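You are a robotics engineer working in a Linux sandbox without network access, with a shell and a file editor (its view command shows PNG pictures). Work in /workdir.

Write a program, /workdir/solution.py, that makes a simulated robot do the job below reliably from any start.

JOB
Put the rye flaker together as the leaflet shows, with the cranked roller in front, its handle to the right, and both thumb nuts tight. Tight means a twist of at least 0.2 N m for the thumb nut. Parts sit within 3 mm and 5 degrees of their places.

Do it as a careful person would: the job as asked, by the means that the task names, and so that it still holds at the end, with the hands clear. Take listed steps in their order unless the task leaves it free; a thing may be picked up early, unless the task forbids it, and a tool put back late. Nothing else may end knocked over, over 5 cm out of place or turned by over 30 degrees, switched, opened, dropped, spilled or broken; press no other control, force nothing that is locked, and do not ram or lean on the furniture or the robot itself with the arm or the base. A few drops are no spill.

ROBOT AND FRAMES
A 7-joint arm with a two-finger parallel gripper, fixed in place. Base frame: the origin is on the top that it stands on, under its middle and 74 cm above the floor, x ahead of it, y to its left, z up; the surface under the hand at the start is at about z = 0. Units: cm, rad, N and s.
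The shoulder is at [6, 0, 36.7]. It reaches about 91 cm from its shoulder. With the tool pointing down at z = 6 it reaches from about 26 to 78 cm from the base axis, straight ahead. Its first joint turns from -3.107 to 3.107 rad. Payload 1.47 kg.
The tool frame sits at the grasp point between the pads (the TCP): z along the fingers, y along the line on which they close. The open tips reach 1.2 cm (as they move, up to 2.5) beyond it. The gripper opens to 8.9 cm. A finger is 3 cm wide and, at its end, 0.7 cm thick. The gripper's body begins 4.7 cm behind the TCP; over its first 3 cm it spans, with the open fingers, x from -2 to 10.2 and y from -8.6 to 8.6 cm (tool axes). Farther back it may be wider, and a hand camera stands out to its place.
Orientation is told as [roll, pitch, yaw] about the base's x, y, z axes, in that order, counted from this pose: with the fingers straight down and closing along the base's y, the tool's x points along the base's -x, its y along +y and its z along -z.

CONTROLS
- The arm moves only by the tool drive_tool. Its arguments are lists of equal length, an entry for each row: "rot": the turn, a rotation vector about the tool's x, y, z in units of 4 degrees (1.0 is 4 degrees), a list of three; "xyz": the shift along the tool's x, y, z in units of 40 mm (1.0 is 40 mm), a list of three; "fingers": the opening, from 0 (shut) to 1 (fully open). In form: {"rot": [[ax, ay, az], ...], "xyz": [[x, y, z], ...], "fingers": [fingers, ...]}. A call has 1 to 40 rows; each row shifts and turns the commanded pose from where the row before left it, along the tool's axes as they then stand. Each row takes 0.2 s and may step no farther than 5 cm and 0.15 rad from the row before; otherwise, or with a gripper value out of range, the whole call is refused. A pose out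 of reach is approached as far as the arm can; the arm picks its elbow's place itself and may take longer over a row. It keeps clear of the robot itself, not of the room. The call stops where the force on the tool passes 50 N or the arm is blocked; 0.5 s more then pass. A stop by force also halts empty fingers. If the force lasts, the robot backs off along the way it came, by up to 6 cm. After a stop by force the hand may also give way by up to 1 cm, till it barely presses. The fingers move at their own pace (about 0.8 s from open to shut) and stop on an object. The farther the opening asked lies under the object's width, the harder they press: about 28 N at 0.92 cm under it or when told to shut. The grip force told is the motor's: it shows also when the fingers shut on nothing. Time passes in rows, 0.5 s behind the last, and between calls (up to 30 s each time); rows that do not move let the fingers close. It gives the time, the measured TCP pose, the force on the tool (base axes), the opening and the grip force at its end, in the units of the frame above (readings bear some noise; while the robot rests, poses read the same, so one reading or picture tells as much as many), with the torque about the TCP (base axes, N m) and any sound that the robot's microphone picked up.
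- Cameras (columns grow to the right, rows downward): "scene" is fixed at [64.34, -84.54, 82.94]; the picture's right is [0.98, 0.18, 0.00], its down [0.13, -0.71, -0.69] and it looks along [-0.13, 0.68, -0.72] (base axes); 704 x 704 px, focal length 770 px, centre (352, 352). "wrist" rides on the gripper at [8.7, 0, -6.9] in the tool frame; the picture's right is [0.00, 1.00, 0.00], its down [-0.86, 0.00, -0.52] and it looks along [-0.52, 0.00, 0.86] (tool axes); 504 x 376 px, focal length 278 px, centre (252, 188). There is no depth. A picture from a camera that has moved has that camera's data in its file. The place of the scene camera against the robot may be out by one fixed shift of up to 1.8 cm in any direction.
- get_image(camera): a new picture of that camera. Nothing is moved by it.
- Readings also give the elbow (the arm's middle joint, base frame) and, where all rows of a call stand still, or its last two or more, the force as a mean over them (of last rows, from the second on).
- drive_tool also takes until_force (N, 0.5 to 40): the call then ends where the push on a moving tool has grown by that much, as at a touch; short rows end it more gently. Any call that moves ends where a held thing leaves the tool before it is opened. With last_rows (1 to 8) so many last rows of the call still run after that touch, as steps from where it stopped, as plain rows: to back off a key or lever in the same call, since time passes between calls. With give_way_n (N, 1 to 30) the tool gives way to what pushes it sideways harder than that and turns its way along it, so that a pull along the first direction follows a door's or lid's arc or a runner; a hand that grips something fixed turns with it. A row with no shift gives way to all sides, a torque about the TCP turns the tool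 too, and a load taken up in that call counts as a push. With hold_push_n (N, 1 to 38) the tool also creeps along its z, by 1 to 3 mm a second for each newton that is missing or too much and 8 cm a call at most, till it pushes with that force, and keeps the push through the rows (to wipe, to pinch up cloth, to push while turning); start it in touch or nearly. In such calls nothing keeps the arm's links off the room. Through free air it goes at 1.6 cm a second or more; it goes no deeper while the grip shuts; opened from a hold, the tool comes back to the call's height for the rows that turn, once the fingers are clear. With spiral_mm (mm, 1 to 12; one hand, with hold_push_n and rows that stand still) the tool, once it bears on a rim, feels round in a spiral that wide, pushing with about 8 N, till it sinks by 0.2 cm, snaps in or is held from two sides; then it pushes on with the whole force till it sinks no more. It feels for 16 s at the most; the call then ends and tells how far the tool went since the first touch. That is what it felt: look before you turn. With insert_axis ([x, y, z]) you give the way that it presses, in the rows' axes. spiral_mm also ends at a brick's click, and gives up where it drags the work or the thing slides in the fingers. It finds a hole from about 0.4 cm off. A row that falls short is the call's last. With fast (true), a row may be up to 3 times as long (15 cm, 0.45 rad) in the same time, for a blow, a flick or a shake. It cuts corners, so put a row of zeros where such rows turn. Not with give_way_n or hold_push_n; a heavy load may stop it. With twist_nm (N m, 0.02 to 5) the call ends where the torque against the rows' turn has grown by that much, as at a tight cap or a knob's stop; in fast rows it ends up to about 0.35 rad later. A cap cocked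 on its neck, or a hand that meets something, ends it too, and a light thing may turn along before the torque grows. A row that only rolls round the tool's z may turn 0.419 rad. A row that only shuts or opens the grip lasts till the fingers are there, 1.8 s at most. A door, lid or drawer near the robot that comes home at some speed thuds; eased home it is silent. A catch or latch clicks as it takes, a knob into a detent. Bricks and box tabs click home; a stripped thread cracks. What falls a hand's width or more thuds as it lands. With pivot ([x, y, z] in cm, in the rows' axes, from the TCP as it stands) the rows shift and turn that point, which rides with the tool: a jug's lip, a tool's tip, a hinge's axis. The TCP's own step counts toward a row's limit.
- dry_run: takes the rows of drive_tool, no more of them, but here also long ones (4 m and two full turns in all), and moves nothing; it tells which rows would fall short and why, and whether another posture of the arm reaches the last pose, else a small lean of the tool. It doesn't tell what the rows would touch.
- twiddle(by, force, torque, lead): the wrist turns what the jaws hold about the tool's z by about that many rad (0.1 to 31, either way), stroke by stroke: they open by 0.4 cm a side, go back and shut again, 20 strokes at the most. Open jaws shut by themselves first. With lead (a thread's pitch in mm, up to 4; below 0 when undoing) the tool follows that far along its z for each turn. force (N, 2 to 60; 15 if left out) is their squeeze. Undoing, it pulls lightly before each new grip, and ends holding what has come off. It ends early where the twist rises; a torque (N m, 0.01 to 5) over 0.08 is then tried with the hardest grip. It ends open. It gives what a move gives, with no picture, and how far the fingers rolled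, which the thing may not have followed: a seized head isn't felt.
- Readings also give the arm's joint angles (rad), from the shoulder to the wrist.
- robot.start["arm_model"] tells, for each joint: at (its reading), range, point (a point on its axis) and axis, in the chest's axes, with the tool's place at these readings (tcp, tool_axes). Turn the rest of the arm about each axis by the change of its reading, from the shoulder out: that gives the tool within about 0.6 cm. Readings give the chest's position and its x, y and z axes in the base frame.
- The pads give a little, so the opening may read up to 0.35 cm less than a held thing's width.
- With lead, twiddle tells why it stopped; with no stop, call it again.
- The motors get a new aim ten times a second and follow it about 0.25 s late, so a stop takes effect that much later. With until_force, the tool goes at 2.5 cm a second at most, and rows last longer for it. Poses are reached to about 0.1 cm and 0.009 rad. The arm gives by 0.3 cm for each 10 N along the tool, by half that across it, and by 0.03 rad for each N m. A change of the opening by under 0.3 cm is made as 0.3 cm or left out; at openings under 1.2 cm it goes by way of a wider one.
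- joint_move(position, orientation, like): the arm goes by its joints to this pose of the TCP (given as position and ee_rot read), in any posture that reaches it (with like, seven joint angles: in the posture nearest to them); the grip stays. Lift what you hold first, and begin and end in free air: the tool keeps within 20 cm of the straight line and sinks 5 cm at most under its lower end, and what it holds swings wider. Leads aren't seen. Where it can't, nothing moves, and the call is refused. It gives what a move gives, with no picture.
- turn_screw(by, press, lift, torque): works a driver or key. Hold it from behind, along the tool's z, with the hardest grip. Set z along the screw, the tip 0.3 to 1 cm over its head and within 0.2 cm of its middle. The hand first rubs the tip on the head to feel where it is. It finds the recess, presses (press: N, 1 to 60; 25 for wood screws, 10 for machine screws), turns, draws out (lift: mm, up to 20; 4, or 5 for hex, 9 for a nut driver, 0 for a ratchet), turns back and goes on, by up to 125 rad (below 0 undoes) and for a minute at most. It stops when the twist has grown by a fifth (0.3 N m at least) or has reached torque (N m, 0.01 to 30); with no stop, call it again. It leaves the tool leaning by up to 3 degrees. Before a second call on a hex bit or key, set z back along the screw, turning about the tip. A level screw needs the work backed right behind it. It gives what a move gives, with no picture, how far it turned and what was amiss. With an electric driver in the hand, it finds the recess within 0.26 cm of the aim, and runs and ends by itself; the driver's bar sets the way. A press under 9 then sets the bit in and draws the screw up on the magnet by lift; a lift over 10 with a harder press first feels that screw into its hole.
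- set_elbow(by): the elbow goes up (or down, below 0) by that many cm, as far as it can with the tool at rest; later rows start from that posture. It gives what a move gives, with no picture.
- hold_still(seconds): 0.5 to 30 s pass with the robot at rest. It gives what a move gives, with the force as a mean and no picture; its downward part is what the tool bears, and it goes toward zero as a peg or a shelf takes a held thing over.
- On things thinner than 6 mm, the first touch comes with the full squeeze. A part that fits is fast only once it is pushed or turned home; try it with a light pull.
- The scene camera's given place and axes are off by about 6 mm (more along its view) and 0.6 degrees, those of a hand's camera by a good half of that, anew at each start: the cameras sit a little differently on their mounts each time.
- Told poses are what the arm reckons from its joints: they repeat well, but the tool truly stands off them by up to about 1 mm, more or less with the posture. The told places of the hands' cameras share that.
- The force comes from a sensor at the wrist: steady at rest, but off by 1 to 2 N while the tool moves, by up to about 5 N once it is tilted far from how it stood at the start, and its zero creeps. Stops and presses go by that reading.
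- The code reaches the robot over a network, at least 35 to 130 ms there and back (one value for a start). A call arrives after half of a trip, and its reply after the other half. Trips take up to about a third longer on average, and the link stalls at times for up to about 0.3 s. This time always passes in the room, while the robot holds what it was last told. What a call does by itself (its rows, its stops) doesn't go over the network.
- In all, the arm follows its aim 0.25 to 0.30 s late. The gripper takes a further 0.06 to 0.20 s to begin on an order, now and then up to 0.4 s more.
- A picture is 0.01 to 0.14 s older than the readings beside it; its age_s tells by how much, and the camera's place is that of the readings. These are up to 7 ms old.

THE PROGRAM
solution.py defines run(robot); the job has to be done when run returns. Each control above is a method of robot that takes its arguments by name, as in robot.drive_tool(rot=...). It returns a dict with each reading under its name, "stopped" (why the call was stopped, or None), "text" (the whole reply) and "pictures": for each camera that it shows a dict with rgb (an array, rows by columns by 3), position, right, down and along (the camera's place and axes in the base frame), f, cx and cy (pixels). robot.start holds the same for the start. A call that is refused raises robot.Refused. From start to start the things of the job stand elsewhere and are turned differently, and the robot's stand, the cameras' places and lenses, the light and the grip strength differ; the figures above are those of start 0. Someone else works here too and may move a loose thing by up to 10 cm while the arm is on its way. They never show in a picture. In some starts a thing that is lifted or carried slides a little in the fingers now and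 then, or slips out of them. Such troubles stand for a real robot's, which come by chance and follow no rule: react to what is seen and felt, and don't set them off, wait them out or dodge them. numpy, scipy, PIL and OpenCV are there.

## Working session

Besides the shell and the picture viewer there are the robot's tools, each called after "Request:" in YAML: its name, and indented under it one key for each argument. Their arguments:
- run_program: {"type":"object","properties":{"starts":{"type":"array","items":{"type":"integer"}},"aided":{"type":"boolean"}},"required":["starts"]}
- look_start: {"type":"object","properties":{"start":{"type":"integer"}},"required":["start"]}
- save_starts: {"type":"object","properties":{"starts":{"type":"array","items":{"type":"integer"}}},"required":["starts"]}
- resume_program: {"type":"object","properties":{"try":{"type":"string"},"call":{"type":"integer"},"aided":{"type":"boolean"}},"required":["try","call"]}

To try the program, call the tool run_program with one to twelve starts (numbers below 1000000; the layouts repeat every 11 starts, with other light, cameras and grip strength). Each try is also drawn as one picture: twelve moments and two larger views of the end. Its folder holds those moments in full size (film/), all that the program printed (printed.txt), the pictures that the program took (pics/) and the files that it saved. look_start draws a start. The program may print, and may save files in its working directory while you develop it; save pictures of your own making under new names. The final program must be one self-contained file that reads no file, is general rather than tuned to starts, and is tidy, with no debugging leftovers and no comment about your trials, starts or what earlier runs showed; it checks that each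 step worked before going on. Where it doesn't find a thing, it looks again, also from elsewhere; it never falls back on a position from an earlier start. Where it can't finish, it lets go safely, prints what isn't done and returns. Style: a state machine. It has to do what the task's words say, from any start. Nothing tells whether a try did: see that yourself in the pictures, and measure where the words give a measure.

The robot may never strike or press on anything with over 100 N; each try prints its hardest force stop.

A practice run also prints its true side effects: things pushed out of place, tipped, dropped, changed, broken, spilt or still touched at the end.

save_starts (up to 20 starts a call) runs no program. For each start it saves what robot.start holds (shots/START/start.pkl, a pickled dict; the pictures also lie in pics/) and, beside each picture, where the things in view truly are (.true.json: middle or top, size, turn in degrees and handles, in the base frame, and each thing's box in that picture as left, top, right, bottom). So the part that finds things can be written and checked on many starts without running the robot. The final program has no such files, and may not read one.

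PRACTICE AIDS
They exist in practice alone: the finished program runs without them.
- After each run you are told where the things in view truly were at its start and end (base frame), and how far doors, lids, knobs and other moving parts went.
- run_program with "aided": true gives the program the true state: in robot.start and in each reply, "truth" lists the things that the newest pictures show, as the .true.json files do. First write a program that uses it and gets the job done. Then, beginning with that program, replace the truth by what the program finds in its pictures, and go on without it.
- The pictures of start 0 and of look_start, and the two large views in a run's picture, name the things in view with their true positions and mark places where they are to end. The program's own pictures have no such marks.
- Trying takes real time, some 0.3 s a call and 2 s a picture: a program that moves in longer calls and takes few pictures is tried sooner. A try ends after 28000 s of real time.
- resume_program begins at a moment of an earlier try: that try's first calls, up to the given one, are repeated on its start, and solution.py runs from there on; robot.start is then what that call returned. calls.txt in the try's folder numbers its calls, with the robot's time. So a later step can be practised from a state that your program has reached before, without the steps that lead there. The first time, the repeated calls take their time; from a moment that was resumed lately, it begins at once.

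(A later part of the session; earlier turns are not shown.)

```bash
cd /workdir && cat src/d_vision.py src/e_arm.py src/f_world.py
```

```text
# ---------------------------------------------------------------- pictures and edge fitting

# Ranges of warmth, greenness and brightness, each against the table's.
PAINTS = {
    "table": ((-0.14, 0.12), (-0.05, 0.05), (-0.9, 0.6)),
    "black": ((0.1, 0.58), (-0.1, 0.05), (-9, -0.1)),
    "pale": ((0.22, 0.64), (-0.08, 0.04), (-0.5, 9)),
    "wood": ((0.65, 1.35), (-0.02, 0.11), (-1.0, 9)),
    "bronze": ((0.5, 9), (0.085, 0.4), (-9, 9)),
    "green": ((0.1, 0.75), (0.12, 9), (-9, 9)),
    "red": ((0.3, 9), (-9, -0.07), (-9, 9)),
    "blue": ((-9, 0.12), (-9, -0.035), (-9, 9)),
}


class View:
    """A picture and its camera. mount (a pose) corrects the told place of a hand camera."""

    def __init__(self, picture, mount=None, blockers=()):
        self.rgb = np.asarray(picture["rgb"], np.uint8)
        axes = np.array([picture["right"], picture["down"], picture["along"]], float).T
        self.told = pose(picture["position"], Rotation.from_matrix(axes).as_matrix())
        self.mount = np.eye(4) if mount is None else mount
        self.f = float(picture["f"])
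        self.centre = np.array([picture["cx"], picture["cy"]], float) - 0.5
        self.size = np.array(self.rgb.shape[1::-1])
        self.blockers = list(blockers)
        root = np.sqrt(self.rgb.astype(np.float32) / 255)
        grey = root.mean(2, keepdims=True)
        colour = cv2.GaussianBlur(root - grey, (0, 0), 0.8)
        self.tones = cv2.GaussianBlur(grey, (0, 0), 0.5)[..., None] + 2.0 * colour

    @property
    def camera(self):
        return self.told @ self.mount

    @property
    def eye(self):
        return self.camera[:3, 3]

    def colours(self):
        logs = np.log(cv2.GaussianBlur(self.rgb.astype(np.float32), (0, 0), 0.7) + 8)
        colours = logs @ np.float32([[1, -1 / 2, 1 / 3], [0, 1, 1 / 3], [-1, -1 / 2, 1 / 3]])
        warmth = colours[..., 0]
        return colours - np.median(colours[warmth < np.percentile(warmth, 5) + 0.1], axis=0)

    def paint(self, name):
        low, high = np.array(PAINTS[name]).T
        glare = np.all(self.rgb > (240, 225, 0), axis=2) & (name in ("bronze", "pale"))
        return (cv2.inRange(self.colours, low, high) > 0) | glare

    def table_points(self):
        """Places where the table's top shows."""
        patches = ndimage.label(ndimage.binary_opening(self.paint("table"), iterations=3))[0]
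        large = np.bincount(patches.ravel()) > 1500
        large[0] = False
        return self.on_level(np.argwhere(large[patches][::4, ::4])[:, ::-1] * 4, 0)[:, :2]

    def uncovered(self, others):
        """The pixels that show neither the hand nor the others."""
        mask = np.zeros(self.rgb.shape[:2], np.uint8)
        for shape, T in self.blockers + list(others):
            for solid in shape.solids:
                corners = placed(T, solid.corners)
                if np.any((corners - self.eye) @ self.camera[:3, 2] > 1):
                    outline = cv2.convexHull(np.clip(self.project(corners), -1e4, 1e4).astype(np.int32))
                    cv2.fillConvexPoly(mask, outline, 1)
        mask[[0, -1]] = mask[:, [0, -1]] = 1
        return cv2.dilate(mask, np.ones((5, 5))) == 0

    def project(self, points):
        q = placed(inverse(self.camera), points)
        return self.centre + self.f * q[..., :2] / np.maximum(q[..., 2:], 1e-3)

    def within(self, pixels, margin=0):
        return np.all((pixels >= margin) & (pixels <= self.size - 1 - margin), axis=-1)

    def rays(self, pixels):
        q = np.concatenate([(pixels - self.centre) / self.f, np.ones_like(pixels[..., :1])], -1)
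        return q @ self.camera[:3, :3].T

    def on_level(self, pixels, z):
        rays = self.rays(np.asarray(pixels, float))
        return self.eye + rays * (z - self.eye[2]) / np.minimum(rays[..., 2:], -1e-3)

    def sees(self, points, others=(), grown=0.15):
        """Which points are in the picture and hidden neither by the hand nor by the others."""
        seen = self.within(self.project(points), 4)
        for shape, T in self.blockers + list(others):
            back = inverse(T)
            eye, local = placed(back, self.eye), placed(back, points)
            way = local - eye
            t = np.clip(way @ (shape.middle - eye) / np.sum(way * way, 1), 0, 1)
            near = seen & (np.linalg.norm(eye + t[:, None] * way - shape.middle, axis=1) < shape.radius + 0.5)
            if near.any():
                seen[near] = shape.crossing(eye, local[near], grown) >= 1
        return seen


def pick(image, pixels):
    """The image's values at places between its pixels."""
    flat = pixels.reshape(-1, 2).astype(np.float32)
    count = len(flat)
    flat = np.vstack([flat, np.zeros((1024 - count % 1024, 2), np.float32)]).reshape(-1, 1024, 2)
    values = cv2.remap(image, flat, None, cv2.INTER_LINEAR, borderMode=cv2.BORDER_REPLICATE)
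    return values.reshape((-1,) + image.shape[2:])[:count].reshape(pixels.shape[:-1] + image.shape[2:])


def visible_edges(shape, T, view, others=()):
    """The edge points (in the shape's own axes) that the view shows, with their tangents."""
    eye = placed(inverse(T), view.eye)
    points, tangents = shape.edges(eye)
    way = points - eye
    far = np.linalg.norm(way, axis=1)
    keep = np.abs(np.sum(way * tangents, 1)) < 0.94 * far
    keep &= view.within(view.project(placed(T, points)), 4)
    keep[keep] = shape.crossing(eye, points[keep], -0.004) >= 1 - 0.01 / far[keep]
    keep[keep] = view.sees(placed(T, points[keep]), others)
    return points[keep], tangents[keep]


def find_edges(view, points, tangents, reach):
    """Look across the expected edges. Gives their normals, where they are found, and how clearly."""
    pixels = view.project(points)
    along = view.project(points + 0.01 * tangents) - pixels
    along /= np.linalg.norm(along, axis=1, keepdims=True) + 1e-9
    normals = along[:, ::-1] * (1, -1)
    steps = np.arange(-np.ceil(reach) - 1.5, np.ceil(reach) + 1.51, 0.5)
    grid = pixels[:, None] + steps[:, None] * normals[:, None]
    profile = sum(pick(view.tones, grid + k * along[:, None]) for k in (-1.2, 0, 1.2)) / 3
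    slope = np.linalg.norm(profile[:, 2:] - profile[:, :-2], axis=2)
    before, here, after, steps = slope[:, :-2], slope[:, 1:-1], slope[:, 2:], steps[2:-2]
    merit = np.sqrt(here) * ((here >= before) & (here > after)) * np.exp(-(steps / reach) ** 2)
    rows, best = np.arange(len(points)), merit.argmax(1)
    b, h, a = before[rows, best], here[rows, best], after[rows, best]
    offset = steps[best] + np.clip(0.25 * (b - a) / (b - 2 * h + a - 1e-9), -0.25, 0.25)
    clear = np.clip((h - 0.015) / 0.05, 0, 1) * (merit[rows, best] > 0)
    return normals, pixels + offset[:, None] * normals, clear


DOUBTFUL, LIKELY, SURE = 0.42, 0.58, 0.74  # scores of a search

# How far a thing may be off, along and about x, y and z.
ON_TABLE = (3.0, 3.0, 0.02, 0.001, 0.001, 0.5)
ANYHOW = (1.0, 1.0, 0.5, 0.2, 0.2, 0.3)
IN_SLOT = (0.3, 0.05, 0.02, 0.001, 0.001, 0.005)
IN_SEAT = (0.2, 0.2, 0.2, 0.03, 0.03, 0.03)
IN_HAND = (0.3, 0.04, 0.1, 0.005, 0.04, 0.005)
SAGGED = (0.001, 0.001, 0.3, 0.001, 0.001, 0.001)
SLIPPED = (0.3, 0.01, 0.5, 0.002, 0.1, 0.002)
MOUNT_PLAY = (0.3, 0.3, 0.3, 0.005, 0.005, 0.005)


def nudged(T, twist):
    return T @ pose(twist[:3], turned(twist[3:]))


def fit(shape, T, views, others=(), slack=0.6, play=ON_TABLE, about=None, calibrate=False):
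    """Move a shape till its edges lie on those in the pictures.

    slack: how far from their places the edges are looked for at first.
    play: how far it may be off along and about the axes of the pose `about` (upright if left out).
    With calibrate the camera's mount is fitted too. Gives the pose and the share of edges found.
    """
    about = pose(T[:3, 3]) if about is None else about
    rest = inverse(about) @ T
    stiff = 1 / np.r_[play, MOUNT_PLAY if calibrate else np.full(6, 1e-6)] ** 2
    total, mount = np.zeros(12), views[0].mount
    start = mount.copy()
    for share in (1.0, 0.8, 0.55, 0.35, 0.2, 0.0):
        found = []
        for view in views:
            points, tangents = visible_edges(shape, T, view, others)
            if len(points):
                world = placed(T, points)
                reach = max(2.0, share * slack * view.f / np.linalg.norm(world.mean(0) - view.eye))
                found.append((view, points, reach) + find_edges(view, world, tangents @ T[:3, :3].T, reach))
        if not found:
            return T, 0.0
        for _ in range(3):
            H, g = np.diag(stiff), -stiff * total
            for view, points, reach, normals, targets, clear in found:
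                world = placed(T, points)
                q = placed(inverse(view.camera), world)
                miss = np.sum(normals * (targets - view.project(world)), 1)
                pull = np.c_[normals, -np.sum(normals * q[:, :2], 1) / q[:, 2]] * view.f / q[:, 2:]
                own = pull @ view.camera[:3, :3].T @ about[:3, :3]
                J = np.hstack([own, np.cross(placed(inverse(about), world), own), -pull, np.cross(pull, q)])
                weight = 0.25 * clear / (1 + (miss / max(0.6, 0.3 * reach)) ** 2)
                H += J.T @ (J * weight[:, None])
                g += J.T @ (weight * miss)
            total += np.linalg.solve(H, g)
            T = nudged(about, total[:6]) @ rest
            if calibrate:
                mount[:] = nudged(start, total[6:])
    return T, agreement(shape, T, views, others)


def agreement(shape, T, views, others=()):
    """The share of a shape's visible edges that the pictures show in their place."""
    hits = count = 0
    for view in views:
        points, tangents = visible_edges(shape, T, view, others)
        if len(points):
            world = placed(T, points)
            allowed = max(1.3, 0.07 * view.f / np.linalg.norm(world - view.eye, axis=1).mean())
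            normals, targets, clear = find_edges(view, world, tangents @ T[:3, :3].T, 2 * allowed)
            miss = np.sum(normals * (targets - view.project(world)), 1)
            hits += np.sum(clear * np.exp(-(miss / allowed) ** 4))
            count += len(points)
    return hits / max(count, 30)


def traced(shape, T, view, others):
    """A copy of a placed shape whose edges are the ones that this picture shows on it."""
    dx, dy = (cv2.Sobel(view.tones, -1, *order) for order in ((1, 0), (0, 1)))
    pixels = np.argwhere(cv2.Canny(np.int16(1000 * dx), np.int16(1000 * dy), 120, 200))[:, ::-1].astype(float)
    dx, dy = pick(dx, pixels), pick(dy, pixels)
    heading = np.arctan2(2 * np.sum(dx * dy, 1), np.sum(dx * dx - dy * dy, 1)) / 2
    tangents = np.c_[-np.sin(heading), np.cos(heading)] @ view.camera[:3, :2].T
    _, pixels, clear = find_edges(view, view.eye + view.rays(pixels), tangents, 1.0)
    far = shape.crossing(placed(inverse(T), view.eye), placed(inverse(T), view.eye + view.rays(pixels)), 0.1)
    points = view.eye + view.rays(pixels) * np.minimum(far, 99.0)[:, None]
    good = np.isfinite(far) & (clear > 0.5) & view.sees(points, others)
    across, along = (np.flatnonzero(good & ((np.abs(np.sin(heading)) > 0.5) == way)) for way in (True, False))
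    keep = np.r_[across, along[::len(along) // (len(across) + 1) + 1]]  # edges across the picture tell of a slide
    found = copy.copy(shape)
    found.solids, found.points, found.tangents = [], placed(inverse(T), points[keep]), tangents[keep] @ T[:3, :3]
    return found


def best_of(fits):
    return max(fits, key=lambda found: found[1])


class Search:
    """Looks for a kind of thing in some views: first by its colour and outline, then by its edges."""

    def __init__(self, kind, views, others=()):
        self.kind, self.shape, self.others = kind, SHAPES[kind], list(others)
        self.layers = {}
        for view in views:
            table = view.paint("table")
            own = 0.3 * ~table + 0.7 * view.paint(COLOURS[kind])
            mark = view.paint(MARKS[kind][0]) if kind in MARKS else table
            layers = np.dstack([np.ones_like(own), own, table, mark]) * view.uncovered(others)[..., None]
            self.layers[view] = layers.astype(np.float32)
        self.rim = 0.5 + 0.1 * self.shape.radius
        points = np.random.default_rng(0).uniform(self.shape.low - self.rim, self.shape.high + self.rim, (6000, 3))
        outside = self.shape.distance(points) / self.rim
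        self.inner, self.outer = points[outside < 0][:60], points[(outside > 0.4) & (outside < 1)][:200]

    def best_views(self, T):
        """The few views that show most of a thing at this pose."""
        shown = {view: pick(layers, view.project(placed(T, self.inner)))[:, 0].mean() ** 2
                 / np.linalg.norm(view.eye - T[:3, 3]) for view, layers in self.layers.items()}
        return sorted(shown, key=shown.get)[-4:]

    def shares(self, views, points_for, shifts):
        """For each shift, the shares of the points that show the thing's colour, the table and the mark."""
        total = np.full((len(shifts), 4), (4.0, 0, 0, 0))
        for view in views:
            total += pick(self.layers[view], view.project(points_for(view) + shifts[:, None])).sum(1)
        return (total[:, 1:] / total[:, :1]).T

    def match(self, views, T, shifts=np.zeros((1, 3))):
        """How well the thing's colour lies inside its outline and the table's round it."""
        def around(view):
            missed = np.isinf(self.shape.crossing(placed(inverse(T), view.eye), self.outer, 0.3 * self.rim))
            return placed(T, self.outer[missed])

        score = self.shares(views, lambda view: placed(T, self.inner), shifts)[0]
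        score *= 0.3 + 0.7 * self.shares(views, around, shifts)[1]
        if self.kind in MARKS:
            spot = placed(T, circle(np.array(MARKS[self.kind][1]), UP, 0.4, 12)[0])
            score *= 0.65 + 0.5 * self.shares(views, lambda view: spot, shifts)[2]
        return score

    def has_gone(self, T):
        """Whether the table shows where the thing should be."""
        return self.shares(self.layers, lambda view: placed(T, self.inner), np.zeros((1, 3)))[1, 0] > 0.65

    def settle(self, T, slack, play=ON_TABLE):
        """Fit the edges from this pose on; the score counts both edges and colour."""
        views = self.best_views(T)
        T, edges = fit(self.shape, T, views, self.others, slack, play)
        return T, np.sqrt(edges * self.match(views, T)[0])

    def near(self, at, lie):
        """The best pose near a place, lying in this way, and its score."""
        steps = np.linspace(-1, 1, 11) * (0.5 + 0.45 * self.shape.radius)
        shifts = np.array([(x, y, 0) for x in steps for y in steps])
        turns = TURNS[self.kind] if abs(lie[2, 2]) > 0.9 else 1
        views, tried = self.best_views(pose(at) @ lie), []
        for yaw in np.arange(0, 2 * PI / turns, self.rim / self.shape.radius):
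            T = upright(at[0], at[1], yaw) @ lie
            scores = self.match(views, T, shifts)
            tried.append((scores.max(), yaw, shifted(T, shifts[scores.argmax()])))
        tried.sort(key=lambda t: -t[0])
        best, yaws = (tried[0][2], 0.0), []
        for score, yaw, T in tried:
            fresh = all(abs(wrap((yaw - y) * turns)) / turns > 0.6 for y in yaws)
            if score > max(0.25, 0.7 * tried[0][0]) and fresh and len(yaws) < 4:
                yaws.append(yaw)
                best = best_of([best, self.settle(T, 0.8 * self.rim)])
        return best

    def among(self, cells, ways):
        """The best pose, lying in one of these ways, at the cells that have most of the thing's colour."""
        cloud = np.array([placed(spin(2, 2.4 * k) @ ways[k % len(ways)], p) for k, p in enumerate(self.inner[:24])])
        ring = circle(np.zeros(3), UP, self.shape.radius + 2, 12)[0]
        votes = self.shares(self.layers, lambda view: cloud, cells)[0]
        votes *= np.minimum(0.3 + self.shares(self.layers, lambda view: ring, cells)[1], 1)
        best = (np.eye(4), 0.0)
        for _ in range(5):
            if best[1] > SURE or votes.max() < 0.25:
                break
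            at = cells[votes.argmax()]
            best = best_of([best] + [self.near(at, lie) for lie in ways])
            votes[np.linalg.norm(cells - at, axis=1) < self.shape.radius] = 0
        return best


# ---------------------------------------------------------------- the arm

class Joints:
    """Forward and inverse kinematics from the arm's model."""

    def __init__(self, start):
        model, chest = start["arm_model"], np.array(start["chest position"])
        self.zero = np.array(model["at"])
        self.points = np.array(model["point"]) + chest
        self.axes = np.array(model["axis"]) / np.linalg.norm(model["axis"], axis=1, keepdims=True)
        self.tool = pose(model["tcp"] + chest, Rotation.from_matrix(np.array(model["tool_axes"]).T).as_matrix())
        self.shoulder = self.points[0]
        self.low, self.high = np.array(model["range"]).T + [[0.08], [-0.08]]
        self.low[1] = -0.6  # the elbow stays clear of the pole behind the arm
        self.low[3] = 0.75  # and is never quite stretched

    def forward(self, q):
        """The tool's pose, and a point and the direction of each joint's axis."""
        R, t, points, axes = np.eye(3), np.zeros(3), np.empty((7, 3)), np.empty((7, 3))
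        for i in range(7):
            points[i], axes[i] = R @ self.points[i] + t, R @ self.axes[i]
            R = R @ turned(self.axes[i] * (q[i] - self.zero[i]))
            t = points[i] - R @ self.points[i]
        return pose(t, R) @ self.tool, points, axes

    def bearing(self, at):
        return np.arctan2(at[1] - self.shoulder[1], at[0] - self.shoulder[0])

    def radius(self, at):
        return np.hypot(at[0] - self.shoulder[0], at[1] - self.shoulder[1])

    def solve(self, T, near=None):
        """Joint angles for a pose, with the elbow up and the wrist unwound; None if out of reach."""
        if np.linalg.norm(T[:3, 3] - 24.7 * T[:3, 2] - self.shoulder) > 72.0:
            return None
        if near is None:
            bearing = self.bearing(T[:3, 3])
            q = np.array([bearing, 0.4, 0, 2.0, 0, 0.7, wrap(bearing - yaw_of(T))])
        else:
            q = np.array(near, float)
        for step in range(60):
            now, points, axes = self.forward(q)
            miss = np.r_[T[:3, 3] - now[:3, 3], 25 * cv2.Rodrigues(T[:3, :3] @ now[:3, :3].T)[0].ravel()]
            if step >= 8 and np.linalg.norm(miss) < 0.01:
                break
            J = np.hstack([np.cross(axes, now[:3, 3] - points), 25 * axes]).T
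            if near is None:
                q[6] = wrap(q[6])
            beyond = q - np.clip(q, self.low + 0.08, self.high - 0.08)
            weight = (np.array([0, 0, 1, 0, 0.6, 0, 0]) + 60 * (beyond != 0)) * (step < 12)
            wish = np.where(beyond != 0, -beyond, -q)
            move = np.linalg.solve(J.T @ J + np.diag(weight + 0.3), J.T @ miss + weight * wish)
            q += move * min(1, 0.4 / (np.abs(move).max() + 1e-9))
        else:
            return None
        return q if np.all((q > self.low) & (q < self.high)) and abs(q[4]) < 2.0 else None

    def balls(self, q):
        """Centres of balls of 5.5 cm radius that cover the wrist and the forearm."""
        T, points, _ = self.forward(q)
        flange = placed(T, [(0, 0, -18.0), (0, 0, -22.0), (0, 0, -26.0)])
        return np.vstack([flange, np.linspace(points[5], points[3], 8)])


def between(A, B, share):
    turn = turn_vector(A[:3, :3].T @ B[:3, :3])
    return pose(A[:3, 3] + share * (B[:3, 3] - A[:3, 3]), A[:3, :3] @ turned(share * turn))


class Arm:
    """Drives the robot and keeps track of the pose that it was last told."""

    def __init__(self, robot):
        self.robot = robot
        self.joints = Joints(robot.start)
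        self.reading = robot.start
        self.aim = self.tool
        self.opening = FULL_OPEN

    @property
    def tool(self):
        turn = Rotation.from_euler("xyz", self.reading["ee_rot"]).as_matrix()
        return pose(self.reading["position"], turn) @ FINGERS_DOWN

    @property
    def q(self):
        return np.array(self.reading["joint angles"])

    @property
    def width(self):
        return self.reading["width"]

    @property
    def force(self):
        return np.array(self.reading["ft_force"])

    @property
    def let_go(self):
        """Whether the last call ended because a held thing left the fingers."""
        return "left" in (self.reading["stopped"] or "")

    def rows(self, poses):
        rot, xyz, last = [], [], self.aim
        for T in poses:
            step = inverse(last) @ T
            rot.append((np.degrees(turn_vector(step[:3, :3])) / 4).tolist())
            xyz.append((step[:3, 3] / 4).tolist())
            last = T
        return {"rot": rot, "xyz": xyz, "fingers": [self.opening / FULL_OPEN] * len(rot)}

    def drive(self, poses, **options):
        """Run through these poses, a row each. False if the call was stopped."""
        for first in range(0, len(poses), 40):
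            part, start = poses[first:first + 40], self.aim
            self.reading = self.robot.drive_tool(**self.rows(part), **options)
            self.aim = part[-1]
            if self.reading["stopped"]:
                self.aim = self.stopped_at(start, part[-1]) if "row's line" in self.reading["stopped"] else self.tool
                return False
        return True

    def stopped_at(self, start, end):
        way = end[:3, 3] - start[:3, 3]
        return between(start, end, way @ (self.tool[:3, 3] - start[:3, 3]) / max(way @ way, 1e-9))

    def line(self, T, speed=16.0, settle=0):
        """Go straight to a pose, starting and ending softly. False if it was not reached."""
        far, angle = gap(self.aim, T)
        count = int(np.ceil(PI / 2 * max(far / (0.2 * speed), angle / min(0.14, 0.01 * speed), 0.1)))
        shares = (1 - np.cos(np.arange(1, count + 1) * PI / count)) / 2
        if not self.drive([between(self.aim, T, s) for s in shares] + [T] * settle):
            return False
        if gap(self.tool, T)[0] > 0.7:
            self.aim = self.tool
            return False
        return True

    def feel(self, T, force, speed=2.5):
        """Go straight toward a pose till the push has grown by this force. True on a touch."""
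        count = int(np.ceil(max(gap(self.aim, T)[0] / (0.2 * speed), 1)))
        return not self.drive([between(self.aim, T, (k + 1) / count) for k in range(count)], until_force=force)

    def swing(self, T, q):
        """Go by the joints. False if the robot refuses or is stopped."""
        angles = Rotation.from_matrix((T @ FINGERS_DOWN)[:3, :3]).as_euler("xyz")
        try:
            self.reading = self.robot.joint_move(position=T[:3, 3].tolist(), orientation=angles.tolist(),
                                                 like=q.tolist())
        except self.robot.Refused:
            return False
        there = not self.reading["stopped"] and gap(self.tool, T)[0] < 0.7
        self.aim = T if there else self.tool
        return there

    def grip(self, opening):
        self.opening = float(np.clip(opening, 0, FULL_OPEN))
        self.drive([self.aim])

    def rest(self, rows=3):
        """Stand still; gives the mean force."""
        self.drive([self.aim] * rows)
        return self.force

    def tighten(self):
        """Turn a nut some turns on, stroke by stroke. Gives the twist that it has met, in N m."""
        self.reading = self.robot.twiddle(by=22.0, force=20.0, torque=NUT_TWIST, lead=NUT_PITCH)
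        self.aim, self.opening = self.tool, self.width
        why = self.reading["stopped"] or ""
        told = re.search(r"([\d.]+) N m", why)
        return float(told[1]) if told else NUT_TWIST * ("rose to the torque" in why)


# ---------------------------------------------------------------- what stands where

MAP = 160  # how far the map of the table reaches from the base


class Thing:
    def __init__(self, kind, T, carrier=None):
        self.kind, self.shape, self.T = kind, SHAPES[kind], T
        self.carrier = carrier  # the rest, holder or frame that it sits in
        self.fallen = False  # it may lie in any way

    @property
    def at(self):
        return self.T[:3, 3]

    @property
    def middle(self):
        return placed(self.T, self.shape.middle)

    @property
    def roll(self):
        """How it stands in its seat: a roller goes in with its crank as it is."""
        return spin(0, np.arctan2(self.T[2, 1], self.T[2, 2]) * (CARRIER.get(self.kind) == "rest"))


class World:
    """The things, the table and the walls, as far as they are known."""

    def __init__(self, joints):
        self.joints = joints
        self.things = []
        self.seated = {}  # the part in each finished step's seat
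        self.unknown = 28.0  # things that have not been recognised may stand this high
        self.table = np.zeros((0, 2))
        self.table_gaps = None
        self.rim = self.walls = np.zeros((0, 3))

    def all(self, kind):
        return [thing for thing in self.things if thing.kind == kind]

    def one(self, kind):
        return next(iter(self.all(kind)), None)

    def loose(self, kind):
        return [thing for thing in self.all(kind) if thing not in self.seated.values()]

    def missing(self):
        wanted = collections.Counter(step.kind for step in STEPS)
        return list((wanted - collections.Counter(thing.kind for thing in self.things)).elements())

    def forget(self, thing):
        self.things = [other for other in self.things if thing not in (other, other.carrier)]

    def riders(self, carrier):
        return [thing for thing in self.things if thing.carrier is carrier]

    def free_slots(self, carrier):
        """The poses in which the rest or the holder could take a part."""
        slots = [carrier.T @ pose(slot) for slot in CARRIED[carrier.kind][1]]
        slots = [T for T in slots if all(gap(T, rider.T)[0] > 2 for rider in self.riders(carrier))]
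        return [T @ spin(2, angle) for T in slots for angle in (0, PI)]

    def shapes(self, but=()):
        return [(thing.shape, thing.T) for thing in self.things if thing not in but]

    def move(self, thing, T):
        for rider in self.riders(thing):
            rider.T = T @ inverse(thing.T) @ rider.T
        thing.T = T

    def add_table(self, view):
        """Widen the known table. Till the leaflet tells where its front is, all its edges count as walls."""
        self.table = np.unique(np.round(np.vstack([self.table, view.table_points()]) * 2) / 2, axis=0)
        self.rim = self.walls = ConvexHull(self.table).equations
        unseen = np.ones((2 * MAP + 1, 2 * MAP + 1), np.uint8)
        x, y = np.clip(np.round(self.table).astype(int) + MAP, 0, 2 * MAP).T
        unseen[y, x] = 0
        self.table_gaps = cv2.distanceTransform(unseen, cv2.DIST_L2, 3)
        if self.one("leaflet"):
            self.square_walls()

    def square_walls(self):
        along, back = self.one("leaflet").T[:2, :2].T
        self.walls = np.array([(*n, -np.max(self.table @ n)) for n in (along, -along, back)])

    def inside_rim(self, points):
        return -np.max(np.asarray(points)[..., :2] @ self.rim[:, :2].T + self.rim[:, 2], axis=-1)

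    def cells(self, centre=None, radius=95.0):
        """Places on the table, a centimetre apart."""
        centre = self.joints.shoulder if centre is None else centre
        steps = np.arange(-radius, radius + 1)
        cells = np.array(np.meshgrid(steps, steps, [0.0])).reshape(3, -1).T
        cells = cells[np.linalg.norm(cells, axis=1) <= radius] + (centre[0], centre[1], 0)
        return cells[self.inside_rim(cells) > 0]

    def covered(self, points):
        """How far each point is from the nearest place where the table's top was seen."""
        return pick(self.table_gaps, points[..., :2] + MAP)

    def hides(self, eye, point, but):
        return any(shape.crossing(placed(inverse(T), eye), placed(inverse(T), [point]), 0.3)[0] < 1
                   for shape, T in self.shapes(but) + [(STAND, np.eye(4))])

    def room(self, shape, T, but=(), most=3.0):
        """The least room round a placed shape, the table left aside."""
        corners = placed(T, shape.corners)
        least = min(most, -np.max(corners[:, :2] @ self.walls[:, :2].T + self.walls[:, 2]) - 1.5)
        for other, U in self.shapes(but) + [(STAND, np.eye(4))]:
            least = apart(shape, T, other, U, least) if least > -1 else least
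        return least

    def hand_room(self, T, width, but=(), most=3.0):
        """The least room round the hand; its body is counted with a margin."""
        fingers = finger_shape(width)
        return min(self.room(fingers, T, but, most), placed(T, fingers.corners)[:, 2].min(),
                   self.room(BODY, T, but, most + 0.5) - 0.5, placed(T, BODY.corners)[:, 2].min() - 0.5)

    def arm_room(self, q, but=()):
        balls = self.joints.balls(q)
        least = min(balls[:, 2].min(), -np.max(balls[:4, :2] @ self.walls[:, :2].T + self.walls[:, 2]) - 1.5)
        for other, U in self.shapes(but):
            least = other.nearest(placed(inverse(U), balls), least)
        return least - 6.0
```

```bash
cd /workdir && cat src/g_plan.py src/h_hand.py
```

```text
# ---------------------------------------------------------------- planning grips and ways

APPROACH = 7.0  # the hand stops this far back from a grip to look
LIFT = 2.2  # a part is clear of its slot when lifted by this much
SNUG = 0.12  # the least room that the fingers need
STRADDLE = 2.8  # the opening that has the catcher's knob between the fingers
TURNED_DROP = 0.6  # a part that was turned over may be let go this high over the table
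PITCHES = np.radians([0, 10, -10, 20, -20, 30, -30, 38, -38, 45, -45, 52, 60])
MOVES = [move for move in itertools.product((0, -1, 1), (0, -1, 1), (1, 0)) if any(move)]


class Grip:
    """A way to hold a thing: `hold` is the thing's pose in the tool's axes, `lie` how it is to be set down."""

    def __init__(self, hold, pinch, pitch, lie, turning):
        self.hold, self.width, self.lie = hold, pinch.width, lie
        self.drop = TURNED_DROP * turning
        self.cost = pinch.cost + 3.0 * abs(pitch)
        self.opening = min(self.width + 2.0, FULL_OPEN)
        self.loose = min(max(self.width + 0.9, 1.3), FULL_OPEN)

    def tool(self, T):
        """The tool's pose when the thing has the pose T."""
        return T @ inverse(self.hold)


def grips(pinches, T, lie=np.eye(4), pitches=PITCHES):
    """The ways to grip a thing at the pose T that is to be set down in this lie, the best liked first."""
    found, up = [], T[:3, :3] @ lie[2, :3]
    turning = up[2] < 0.85
    for pinch, side, pitch in itertools.product(pinches, SIDES, pitches):
        closing = side * T[:3, :3] @ (np.cos(pinch.heading), np.sin(pinch.heading), 0)
        if abs(closing[2]) > 0.5 or abs(closing @ up) > 0.05:
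            continue
        tool = tool_pose((0, 0, 0), np.arctan2(-closing[0], closing[1]), pitch, np.arcsin(closing[2]))
        across, _, ahead = tool[:3, :3].T
        tip = placed(T, pinch.point) + pinch.past * ahead
        floor = (pinch.low + lie[2, 3] if lie[2, 2] > 0.9 else 0.15) - TURNED_DROP * turning
        tip += up * max(0, floor + 1.55 * abs(across @ up) - placed(lie @ inverse(T), tip)[2])
        tip[2] = max(tip[2], 0.15 + 1.55 * abs(across[2]) + (pinch.width / 2 + 1.8) * abs(closing[2]))
        if ahead @ up < -0.45:
            tool = shifted(tool, tip - tip_reach(pinch.width) * ahead)
            found.append(Grip(inverse(tool) @ T, pinch, np.arccos(min(-ahead[2], -ahead @ up, 1)), lie, turning))
    return sorted(found, key=lambda grip: grip.cost)


def backed(T, by):
    """The tool drawn back along its fingers."""
    return T @ pose((0, 0, -by))


def dense(poses, step=1.5):
    """The poses and others between them."""
    found = [poses[0]]
    for A, B in zip(poses, poses[1:]):
        count = int(np.ceil(max(gap(A, B)[0] / step, 1e-3)))
        found += [between(A, B, (k + 1) / count) for k in range(count)]
    return found


class Planner:
    def __init__(self, world):
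        self.world, self.joints = world, world.joints
        self.barred = []  # tool poses that the robot would not go to

    def posture(self, T, but=(), near=None):
        """Joint angles for a tool pose with the arm clear, or None."""
        if any(far < 2.0 and angle < 0.1 for far, angle in (gap(T, U) for U in self.barred)):
            return None
        q = self.joints.solve(T, near)
        return q if q is not None and self.world.arm_room(q, but) > 0.5 else None

    def followed(self, tools, but=()):
        """The arm's posture at the first of these tool poses, if it can go on through the rest."""
        first = q = self.posture(tools[0], but)
        for T in tools[1:]:
            q = None if q is None else self.posture(T, but, q)
        return None if q is None else first

    # ------------------------------------------------------------ taking and putting

    def pick_cost(self, thing, T, grip, but=()):
        """What it costs to take a thing from the pose T with this grip; inf if it can't be done."""
        tool, skip = grip.tool(T), (thing, *but)
        tools = [backed(tool, APPROACH), tool, shifted(tool, LIFT * UP)]
        q = self.followed(tools, skip)
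        if q is None or apart(finger_shape(grip.width + 0.6), tool, thing.shape, T, 1.0) < SNUG:
            return np.inf
        least = min(self.world.hand_room(U, grip.width, skip, 0.6) for U in tools[1:])
        for U in dense(tools[:2], 2.5):
            least = min(least, self.world.hand_room(U, grip.opening, skip, 0.6))
            if min(least, *(apart(s, U, thing.shape, T, 1.0) for s in (finger_shape(grip.opening), BODY))) < SNUG:
                return np.inf
        cramped = 1.5 * (0.6 - least) + 0.2 * (2.5 - self.world.room(BODY, tool, skip, 2.5))
        hidden = sum(self.world.hides(placed(U, HAND_CAMERA[:3, 3]), placed(T, thing.shape.middle), skip)
                     for U in tools[:2])
        return cramped + 0.7 * hidden + max(0.0, 1.1 - q[3]) + max(0.0, abs(q[6]) - 2.6)

    def put_cost(self, thing, path, grip, carrier=None, but=()):
        """What it costs to lead a held thing along the path and let it go; inf if it can't be done."""
        world, skip, end = self.world, (thing, *but), grip.tool(path[-1])
        inside = (*skip, carrier, *world.riders(carrier)) if carrier else skip
        least = world.hand_room(end, grip.loose, skip, 0.5)
        for T in path[:0:-1] + dense(path, 2.5):
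            least = min(least, world.hand_room(grip.tool(T), grip.width, skip, 0.5))
            if least < SNUG or world.room(thing.shape, T, inside, 0.5) < 0.4:
                return np.inf
        away = [end, shifted(end, APPROACH * UP)]
        q = self.followed([grip.tool(T) for T in path] + away[1:], skip)
        if q is None or min(world.hand_room(U, grip.loose, skip, 0.5) for U in dense(away, 2.5)) < SNUG:
            return np.inf
        return max(0.0, 0.5 - least) + max(0.0, abs(q[6]) - 2.5)

    def ways_in(self, thing, step, but=()):
        """The ways by which a part may go to its seat: a cost, and poses in the frame's axes."""
        seat, ways = pose(step.seat), []
        if step.kind == "catcher":
            stops = [stop for stop in (-5.0, -6.0, -7.7) if self.shove(stop, (thing, *but), 0.45)]
            for start, stop in itertools.product((-11.9, -9.5, -7.7, -6.0, -5.0), stops):
                moves = ((0, start, 13.5), (0, start, 0.1), (0, stop, 0.1))
                if start <= stop:
                    ways.append((0.4 * (start + 11.9) - 0.3 * (stop + 5.0), [shifted(seat, by) for by in moves]))
        else:
            lift = STUD_TOP + 1.5 - step.seat[2] + (2.0 if "roller" in step.kind else 0.0)
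            for k in range(TURNS[step.kind]):
                end = seat @ spin(2, 2 * PI * k / TURNS[step.kind]) @ thing.roll
                ways.append((0.0, [shifted(end, lift * UP), end]))
        return sorted(ways, key=lambda way: way[0])

    def way_in(self, thing, ways, grip, but=()):
        """The cheapest of these ways with this grip: its cost and its poses."""
        frame, best = self.world.one("frame"), (np.inf, None)
        for extra, path in ways:
            if extra + 0.4 < best[0]:
                cost = extra + self.put_cost(thing, [frame.T @ T for T in path], grip, frame, but)
                best = min(best, (cost, path), key=lambda way: way[0])
        return best

    def seating(self, thing, step, but=()):
        """The best few grips with which the part can go into its seat, with their costs."""
        pinches = [pinch for pinch in PINCHES[step.kind] if pinch.cost < 1]
        pitches = PITCHES[np.abs(PITCHES) < {"nut": 0.01, "catcher": 0.6}.get(step.kind, 0.4)]
        ways, found = self.ways_in(thing, step, but), []
        for grip in grips(pinches, pose(10 * UP) @ thing.roll, thing.roll, pitches):
            if len(found) < 16:
                cost = grip.cost + self.way_in(thing, ways, grip, but)[0]
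                found += [(cost, grip)] if np.isfinite(cost) else []
        return sorted(found, key=lambda choice: choice[0])

    def direct(self, thing, T, seating):
        """The best of the seating grips with which a thing can be taken from the pose T, or None."""
        best = (np.inf, None)
        for cost, grip in seating if T[2, :3] @ thing.roll[2, :3] > 0.85 else []:
            if cost < best[0]:
                best = min(best, (cost + self.pick_cost(thing, T, grip), grip), key=lambda choice: choice[0])
        return best[1]

    def free_spots(self, thing):
        """Places in easy reach with room all round, the roomiest first."""
        world = self.world
        cells = world.cells(radius=60.0)[::7]
        cells = cells[np.linalg.norm(cells[:, :2] - self.joints.shoulder[:2], axis=1) > 34]
        ring = circle(np.zeros(3), UP, thing.shape.radius + 2, 12)[0]
        room = world.inside_rim(cells) * (world.covered(cells[:, None] + ring).max(1) < 3) * (world.covered(cells) < 2)
        for shape, T in world.shapes([thing]):
            nearest = placed(T, np.clip(placed(inverse(T), cells), shape.low, shape.high))
            room = np.minimum(room, np.linalg.norm((nearest - cells)[:, :2], axis=1))
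        merit = np.minimum(room, thing.shape.radius + 7) - 0.03 * np.linalg.norm(cells - thing.at, axis=1)
        for _ in range(4):
            best = merit.argmax()
            yield cells[best]
            merit[np.linalg.norm(cells - cells[best], axis=1) < 8] = -np.inf

    def places(self, thing, T, grip):
        """Poses in which a thing taken from T might be set down, each with the rest or holder that would take it."""
        if thing.kind in CARRIER and grip.lie[2, 2] > 0.9:
            for carrier in self.world.all(CARRIER[thing.kind]):
                yield from ((slot, carrier) for slot in self.world.free_slots(carrier))
            return
        heading = yaw_of(grip.tool(T)) - self.joints.bearing(T[:3, 3]) - yaw_of(grip.tool(grip.lie))
        for spot, turn in itertools.product(self.free_spots(thing), (0, 0.8, -0.8, 1.6, -1.6, 2.4, -2.4, PI)):
            yield upright(spot[0], spot[1], self.joints.bearing(spot) + heading + turn) @ grip.lie, None

    def parking(self, thing, T, grip, seating):
        """A place to which this grip can bring a thing from T, and from which it can go on to its seat; or None."""
        for place, carrier in self.places(thing, T, grip):
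            path = [shifted(place, 5 * UP), shifted(place, grip.drop * UP * (carrier is None))]
            if np.isfinite(self.put_cost(thing, path, grip, carrier)):
                if not seating or self.direct(thing, place, seating[:6]):
                    return place, carrier
                if place[2, 2] < 0.9 and self.fetch(thing, place, seating, as_it_lies=False):
                    return place, carrier
        return None

    def fetch(self, thing, T, seating=(), as_it_lies=True):
        """The best grip that takes a thing from T to a better place, or turns it more upright; or None."""
        tipped = [lie @ spin(2, k * PI) for lie in lies(thing.kind) for k in range(min(2, TURNS[thing.kind]))]
        ways = [lie for lie in tipped if T[2, 2] + 0.5 < lie[2, 2] < 0.9]
        if as_it_lies and T[2, 2] < 0.85:
            ways.append(max(tipped, key=lambda lie: lie[2, :3] @ T[2, :3]))
        for lie in [np.eye(4)] + ways:
            choices = [(grip.cost + self.pick_cost(thing, T, grip), grip) for grip in grips(PINCHES[thing.kind], T, lie)]
            for cost, grip in sorted(choices, key=lambda choice: choice[0])[:8]:
                if np.isfinite(cost) and self.parking(thing, T, grip, seating):
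                    return grip
        return None

    def move_for(self, step):
        """What to take next and how: a thing, a grip, and whether it is only set down elsewhere."""
        world, frame = self.world, self.world.one("frame")
        parts = sorted(world.loose(step.kind),
                       key=lambda thing: (thing.carrier is not frame, abs(self.joints.radius(thing.at) - 45)))
        seating = self.seating(parts[0], step, parts[1:] if parts[0].carrier is frame else ())
        for thing in parts:
            if grip := self.direct(thing, thing.T, seating):
                return thing, grip, False
        for thing in parts:
            if grip := seating and self.fetch(thing, thing.T, seating):
                return thing, grip, True
        near = [parts[0].at] if seating else [placed(frame.T, step.seat), placed(frame.T, (0, -12, 0))]
        others = [thing for thing in world.things if thing.kind in PINCHES and not thing.carrier]
        for other in sorted(others, key=lambda thing: np.linalg.norm(near - thing.at, axis=1).min())[:4]:
            if seating:
                frees = any(np.isfinite(self.pick_cost(parts[0], parts[0].T, grip, [other]))
                            for grip in grips(PINCHES[step.kind], parts[0].T))
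            else:
                frees = self.seating(parts[0], step, [other])
            if grip := frees and self.fetch(other, other.T):
                return other, grip, True
        return None

    def shove(self, out, but, margin):
        """Tool poses that push the catcher home from this far out, a finger on each side of its knob."""
        frame = self.world.one("frame")

        def touching(y, side, lean):
            tool = tool_pose((0, 0, 0), side * PI / 2, -side * lean)
            corner = placed(tool, (-side * 1.55, 0, tip_reach(STRADDLE)))
            return frame.T @ shifted(tool, (0, y - 5.5, 2.6 + 3.1 * np.sin(lean)) - corner)

        for last, first, side in itertools.product((0.33, 0.45, 0.55), (0.33, 0.15, 0.0), SIDES):
            start, end = touching(out - 0.6, side, first), touching(0.3, side, last)
            tools = [shifted(start, 6 * UP), start, end, backed(end, APPROACH + 2)]
            if self.followed(tools, but) is not None and self.world.hand_room(start, STRADDLE, but) > margin:
                if all(self.world.hand_room(T, STRADDLE, but, 0.5) > 0.2 for T in dense(tools)):
                    return tools
        return None

    # ------------------------------------------------------------ ways through the air

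    def room_at(self, T, q, width, load):
        """The least room round the arm, the hand and its load (a thing and its grip, or None)."""
        but = load[:1] if load else ()
        least = min(self.world.hand_room(T, width, but), self.world.arm_room(q, but))
        if load:
            least = min(least, self.world.room(load[0].shape, T @ load[1].hold, but), self.lowest(T, width, load))
        return least

    @staticmethod
    def lowest(T, width, load):
        shapes = [(finger_shape(width), T), (BODY, T)] + ([(load[0].shape, T @ load[1].hold)] if load else [])
        return min(placed(U, shape.corners)[:, 2].min() for shape, U in shapes)

    def is_free(self, T, q, width, load):
        return self.lowest(T, width, load) > self.world.unknown and self.room_at(T, q, width, load) > 2.0

    def viewpoints(self, target, distance, turns=(0, 0.8, -0.8, 1.6, -1.6, 2.4, -2.4),
                   pitches=(0.45, 0.25, 0.65, 0.05, 0.85, 1.0)):
        """Free tool poses from which the camera has the target before it."""
        for turn, pitch in itertools.product(turns, pitches):
            T = tool_pose((0, 0, 0), self.joints.bearing(target) + PI + turn, pitch)
            T = shifted(T, target - placed(T @ HAND_CAMERA, (0, -0.1 * distance, distance)))
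            q = self.posture(T)
            if q is not None and self.is_free(T, q, FULL_OPEN, None):
                yield T

    def lifts(self, T, q, width, load):
        """Ways up from this pose into free air, searched on a grid: cost, corners and last posture."""
        here = min(self.room_at(T, q, width, load), 1.5)
        queue, tried, found = [(0.0, 0.0, [(0, 0, 0)], (0, 0, 0), q)], set(), {}
        while queue and len(tried) < 400:
            _, cost, corners, last, near = heapq.heappop(queue)
            cell = corners[-1]
            if cell in tried:
                continue
            tried.add(cell)
            U = shifted(T, cell)
            near = self.joints.solve(U, near) if any(cell) else q
            room = -np.inf if near is None else self.room_at(U, near, width, load)
            if room < min(here, 0.6) - 0.15:
                continue
            cost += 3 * max(0.0, here - room)
            low = self.lowest(U, width, load)
            if room > 2.0 and low > self.world.unknown:
                found.setdefault(cell[2], (cost, [shifted(T, corner) for corner in corners], near))
                if low > 31:
                    break
            stride = 2 if room > 1.5 else 1
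            for move in MOVES if room > 0.6 else MOVES[:1]:
                total = cost + stride * np.linalg.norm(move) + (move != last) * (0.5 if move == MOVES[0] else 1.5)
                to = tuple(a + stride * b for a, b in zip(cell, move))
                way = (corners[:-1] if move == last else corners) + [to]
                heapq.heappush(queue, (total - 1.8 * to[2], total, way, move, near))
        return list(found.values())

    def sweep_is_clear(self, start, end, width, load):
        count = int(np.abs((end - start) * (2.5, 2, 1, 1.5, 1, 1, 0.5)).max() / 0.1) + 2
        postures = np.linspace(start, end, count)
        return all(self.is_free(self.joints.forward(q)[0], q, width, load)
                   for q in postures[np.argsort(np.abs(np.arange(count) - count / 2))])

    def route(self, T, q, goal, width, load):
        """A way from the pose T to the goal: the corners and the top posture of a way up from each."""
        q_goal = self.joints.solve(goal)
        if q_goal is None:
            return None
        pairs = itertools.product(self.lifts(T, q, width, load), self.lifts(goal, q_goal, width, load))
        for (_, up, q_start), (_, down, q_end) in sorted(pairs, key=lambda pair: pair[0][0] + pair[1][0]):
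            if self.sweep_is_clear(q_start, q_end, width, load):
                return up, q_start, down, q_end
        return None


# ---------------------------------------------------------------- moving with and without a part

class Trouble(Exception):
    """A step has gone wrong."""


class Hand:
    """The arm's moves round the known things, and the part that it holds."""

    def __init__(self, robot):
        self.robot, self.arm = robot, Arm(robot)
        self.world = World(self.arm.joints)
        self.planner = Planner(self.world)
        self.mount = np.eye(4)  # how the camera sits, against how it is told to
        self.load = None  # the held thing and its grip
        self.looks = None  # its shape, with the edges that showed when it was gripped
        self.gripped = 0.0  # the opening at which the fingers stopped on it
        self.unloaded = np.zeros(3)  # the force that is read while it touches nothing
        self.lost = None  # where a thing went missing

    def lose(self, thing, where):
        self.world.forget(thing)
        self.lost = where * (1, 1, 0)

    def check_load(self):
        shut_on = self.gripped > 0.3 and self.arm.width < self.gripped - min(0.6, 0.6 * self.gripped)
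        if self.load and (self.arm.let_go or shut_on):
            thing, self.load = self.load[0], None
            self.lose(thing, self.arm.tool[:3, 3])
            raise Trouble(f"the {thing.kind} has left the fingers")

    def line(self, T, **options):
        there = max(gap(self.arm.aim, T)) < 1e-3 or self.arm.line(T, **options)
        self.check_load()
        if not there:
            raise Trouble("a straight move fell short")

    def feel(self, T, force, speed):
        touched = self.arm.feel(T, force, speed)
        self.check_load()
        return touched

    def travel(self, goal, detour=True):
        """Go to a pose over all that stands between."""
        arm, joints = self.arm, self.arm.joints
        route = self.planner.route(arm.aim, arm.q, goal, arm.width, self.load)
        if route is None and detour:
            bearing = (joints.bearing(goal[:3, 3]) + joints.bearing(arm.aim[:3, 3])) / 2
            self.travel(tool_pose(joints.shoulder + placed(spin(2, bearing), (44, 0, 0)), bearing + PI), False)
            return self.travel(goal, False)
        if route is None:
            self.planner.barred.append(goal)
            raise Trouble("no free way")
        up, q_start, down, q_end = route
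        for T in up:
            self.line(T)
        pieces = int(abs(q_end[0] - q_start[0]) / 1.2) + 1
        for k, q in enumerate(np.linspace(q_start, q_end, pieces + 1)[1:], 1):
            there = arm.swing(down[-1] if k == pieces else joints.forward(q)[0], q)
            self.check_load()
            if not there:
                self.planner.barred.append(goal)
                raise Trouble("the arm would not swing there")
        for T in down[-2::-1]:
            self.line(T, settle=int(T is down[0]))

    def look(self):
        arm = self.arm
        view = View(self.robot.get_image(camera="wrist")["pictures"]["wrist"], self.mount)
        arm.aim = view.told @ inverse(HAND_CAMERA)
        view.blockers = [(finger_shape(arm.width), arm.aim), (STAND, np.eye(4))]
        if self.load:
            self.load[0].T = arm.aim @ self.load[1].hold
        return view

    def look_at(self, target, distance, **options):
        """A list with a picture of the target, or an empty one if the camera can't get there."""
        self.arm.grip(FULL_OPEN)
        for T in itertools.islice(self.planner.viewpoints(target, distance, **options), 3):
            try:
                self.travel(T, detour=False)
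            except Trouble:
                continue
            return [self.look()]
        return []

    def close_on(self, thing, grip):
        """Shut the fingers on the thing between them."""
        arm, planned = self.arm, grip.tool(thing.T)
        arm.grip(grip.width - 1.2)
        arm.rest(2)
        if not -0.5 < arm.width - grip.width < 0.3:
            raise Trouble(f"the fingers missed the {thing.kind}")
        view = self.look()
        off = inverse(planned) @ arm.aim
        grip.hold = pose(-off[:3, 3] * (1, 0, 1)) @ spin(1, -turn_vector(off[:3, :3])[1]) @ grip.hold
        T, others = arm.aim @ grip.hold, self.world.shapes([thing])
        shown, whole = (len(visible_edges(thing.shape, T, view, hiding)[0]) for hiding in (others, ()))
        self.looks = thing.shape
        if shown > 0.6 * whole:
            if fit(thing.shape, T, [view], others, 0.3, IN_HAND, arm.aim)[1] < 0.3:
                raise Trouble(f"the {thing.kind} is not in the fingers as it should be")
            self.looks = traced(thing.shape, T, view, others)
        self.load, self.gripped, thing.carrier = (thing, grip), arm.width, None

    def let_go(self, T, carrier):
        """Leave the held part at this pose and rise."""
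        self.check_load()
        (thing, grip), self.load = self.load, None
        thing.T, thing.carrier = T, carrier
        self.arm.grip(grip.loose)
        self.arm.rest(1)
        self.line(shifted(self.arm.aim, APPROACH * UP), speed=10.0, settle=1)

    def follow_slide(self, view):
        """Correct the grip if the part has slid between the fingers. True if it has."""
        (thing, grip), tool = self.load, self.arm.aim
        held = tool @ grip.hold
        sagged, sag = best_of(fit(self.looks, shifted(held, -far * UP), [view], (), 0.2, SAGGED)
                              for far in (0.1, 0.4, 0.7, 1.0))
        fits = [(held, agreement(self.looks, held, [view]) + 0.16), (sagged, sag + 0.08)]
        if self.looks is not thing.shape and len(self.looks.points) > 200:
            fits += [fit(self.looks, T, [view], (), far, SLIPPED, tool) for T in (held, sagged) for far in (0.3, 1.0)]
        thing.T, score = best_of(fits)
        if score < 0.4:
            raise Trouble(f"the {thing.kind} is not in the fingers as it should be")
        grip.hold = inverse(tool) @ thing.T
        return thing.T is not held

    def bring(self, T, **options):
        """Move the held part straight to a pose."""
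        self.line(self.load[1].tool(T), **options)

    def left_to(self, T, way):
        """How far the held part still has to go along this way."""
        return (self.load[1].tool(T)[:3, 3] - self.arm.tool[:3, 3]) @ way

    def lead(self, T, within, way=-UP, beyond=0.6):
        """Lead the held part along a way till it rests at T, or `within` that much of it.

        Where it catches, the hand gives way to the sideways push; where it meets a flat, it tries beside.
        """
        arm, first, before = self.arm, self.arm.aim[:3, 3], np.inf
        beside = (circle(np.zeros(3), way, radius, 6)[0][k] for radius in (0.2, 0.35, 0.5) for k in (0, 3, 1, 4, 2, 5))
        for _ in range(18):
            self.feel(shifted(arm.aim, (self.left_to(T, way) + beyond) * way), 4.0, 2.0)
            left, touch = self.left_to(T, way), arm.aim
            if left < 0.15 or before - 0.05 < left < within:
                return
            arm.drive([shifted(touch, 0.15 * way)] * 3)
            push, before = arm.force - self.unloaded, left
            against = -push @ way
            aside = push + against * way
            if np.linalg.norm(aside) > 0.5 + 0.1 * against:
                step = aside * min(0.03 + 0.04 / np.linalg.norm(aside), 0.14 / np.linalg.norm(aside))
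                arm.drive([shifted(touch, step)])
            elif against > 2.5 and left > within:
                step = first + next(beside) - touch[:3, 3]
                arm.drive([shifted(touch, -0.2 * way), shifted(touch, step - (step @ way + 0.2) * way)])
        raise Trouble(f"the {self.load[0].kind} stops {self.left_to(T, way):.1f} cm short of its place")
```

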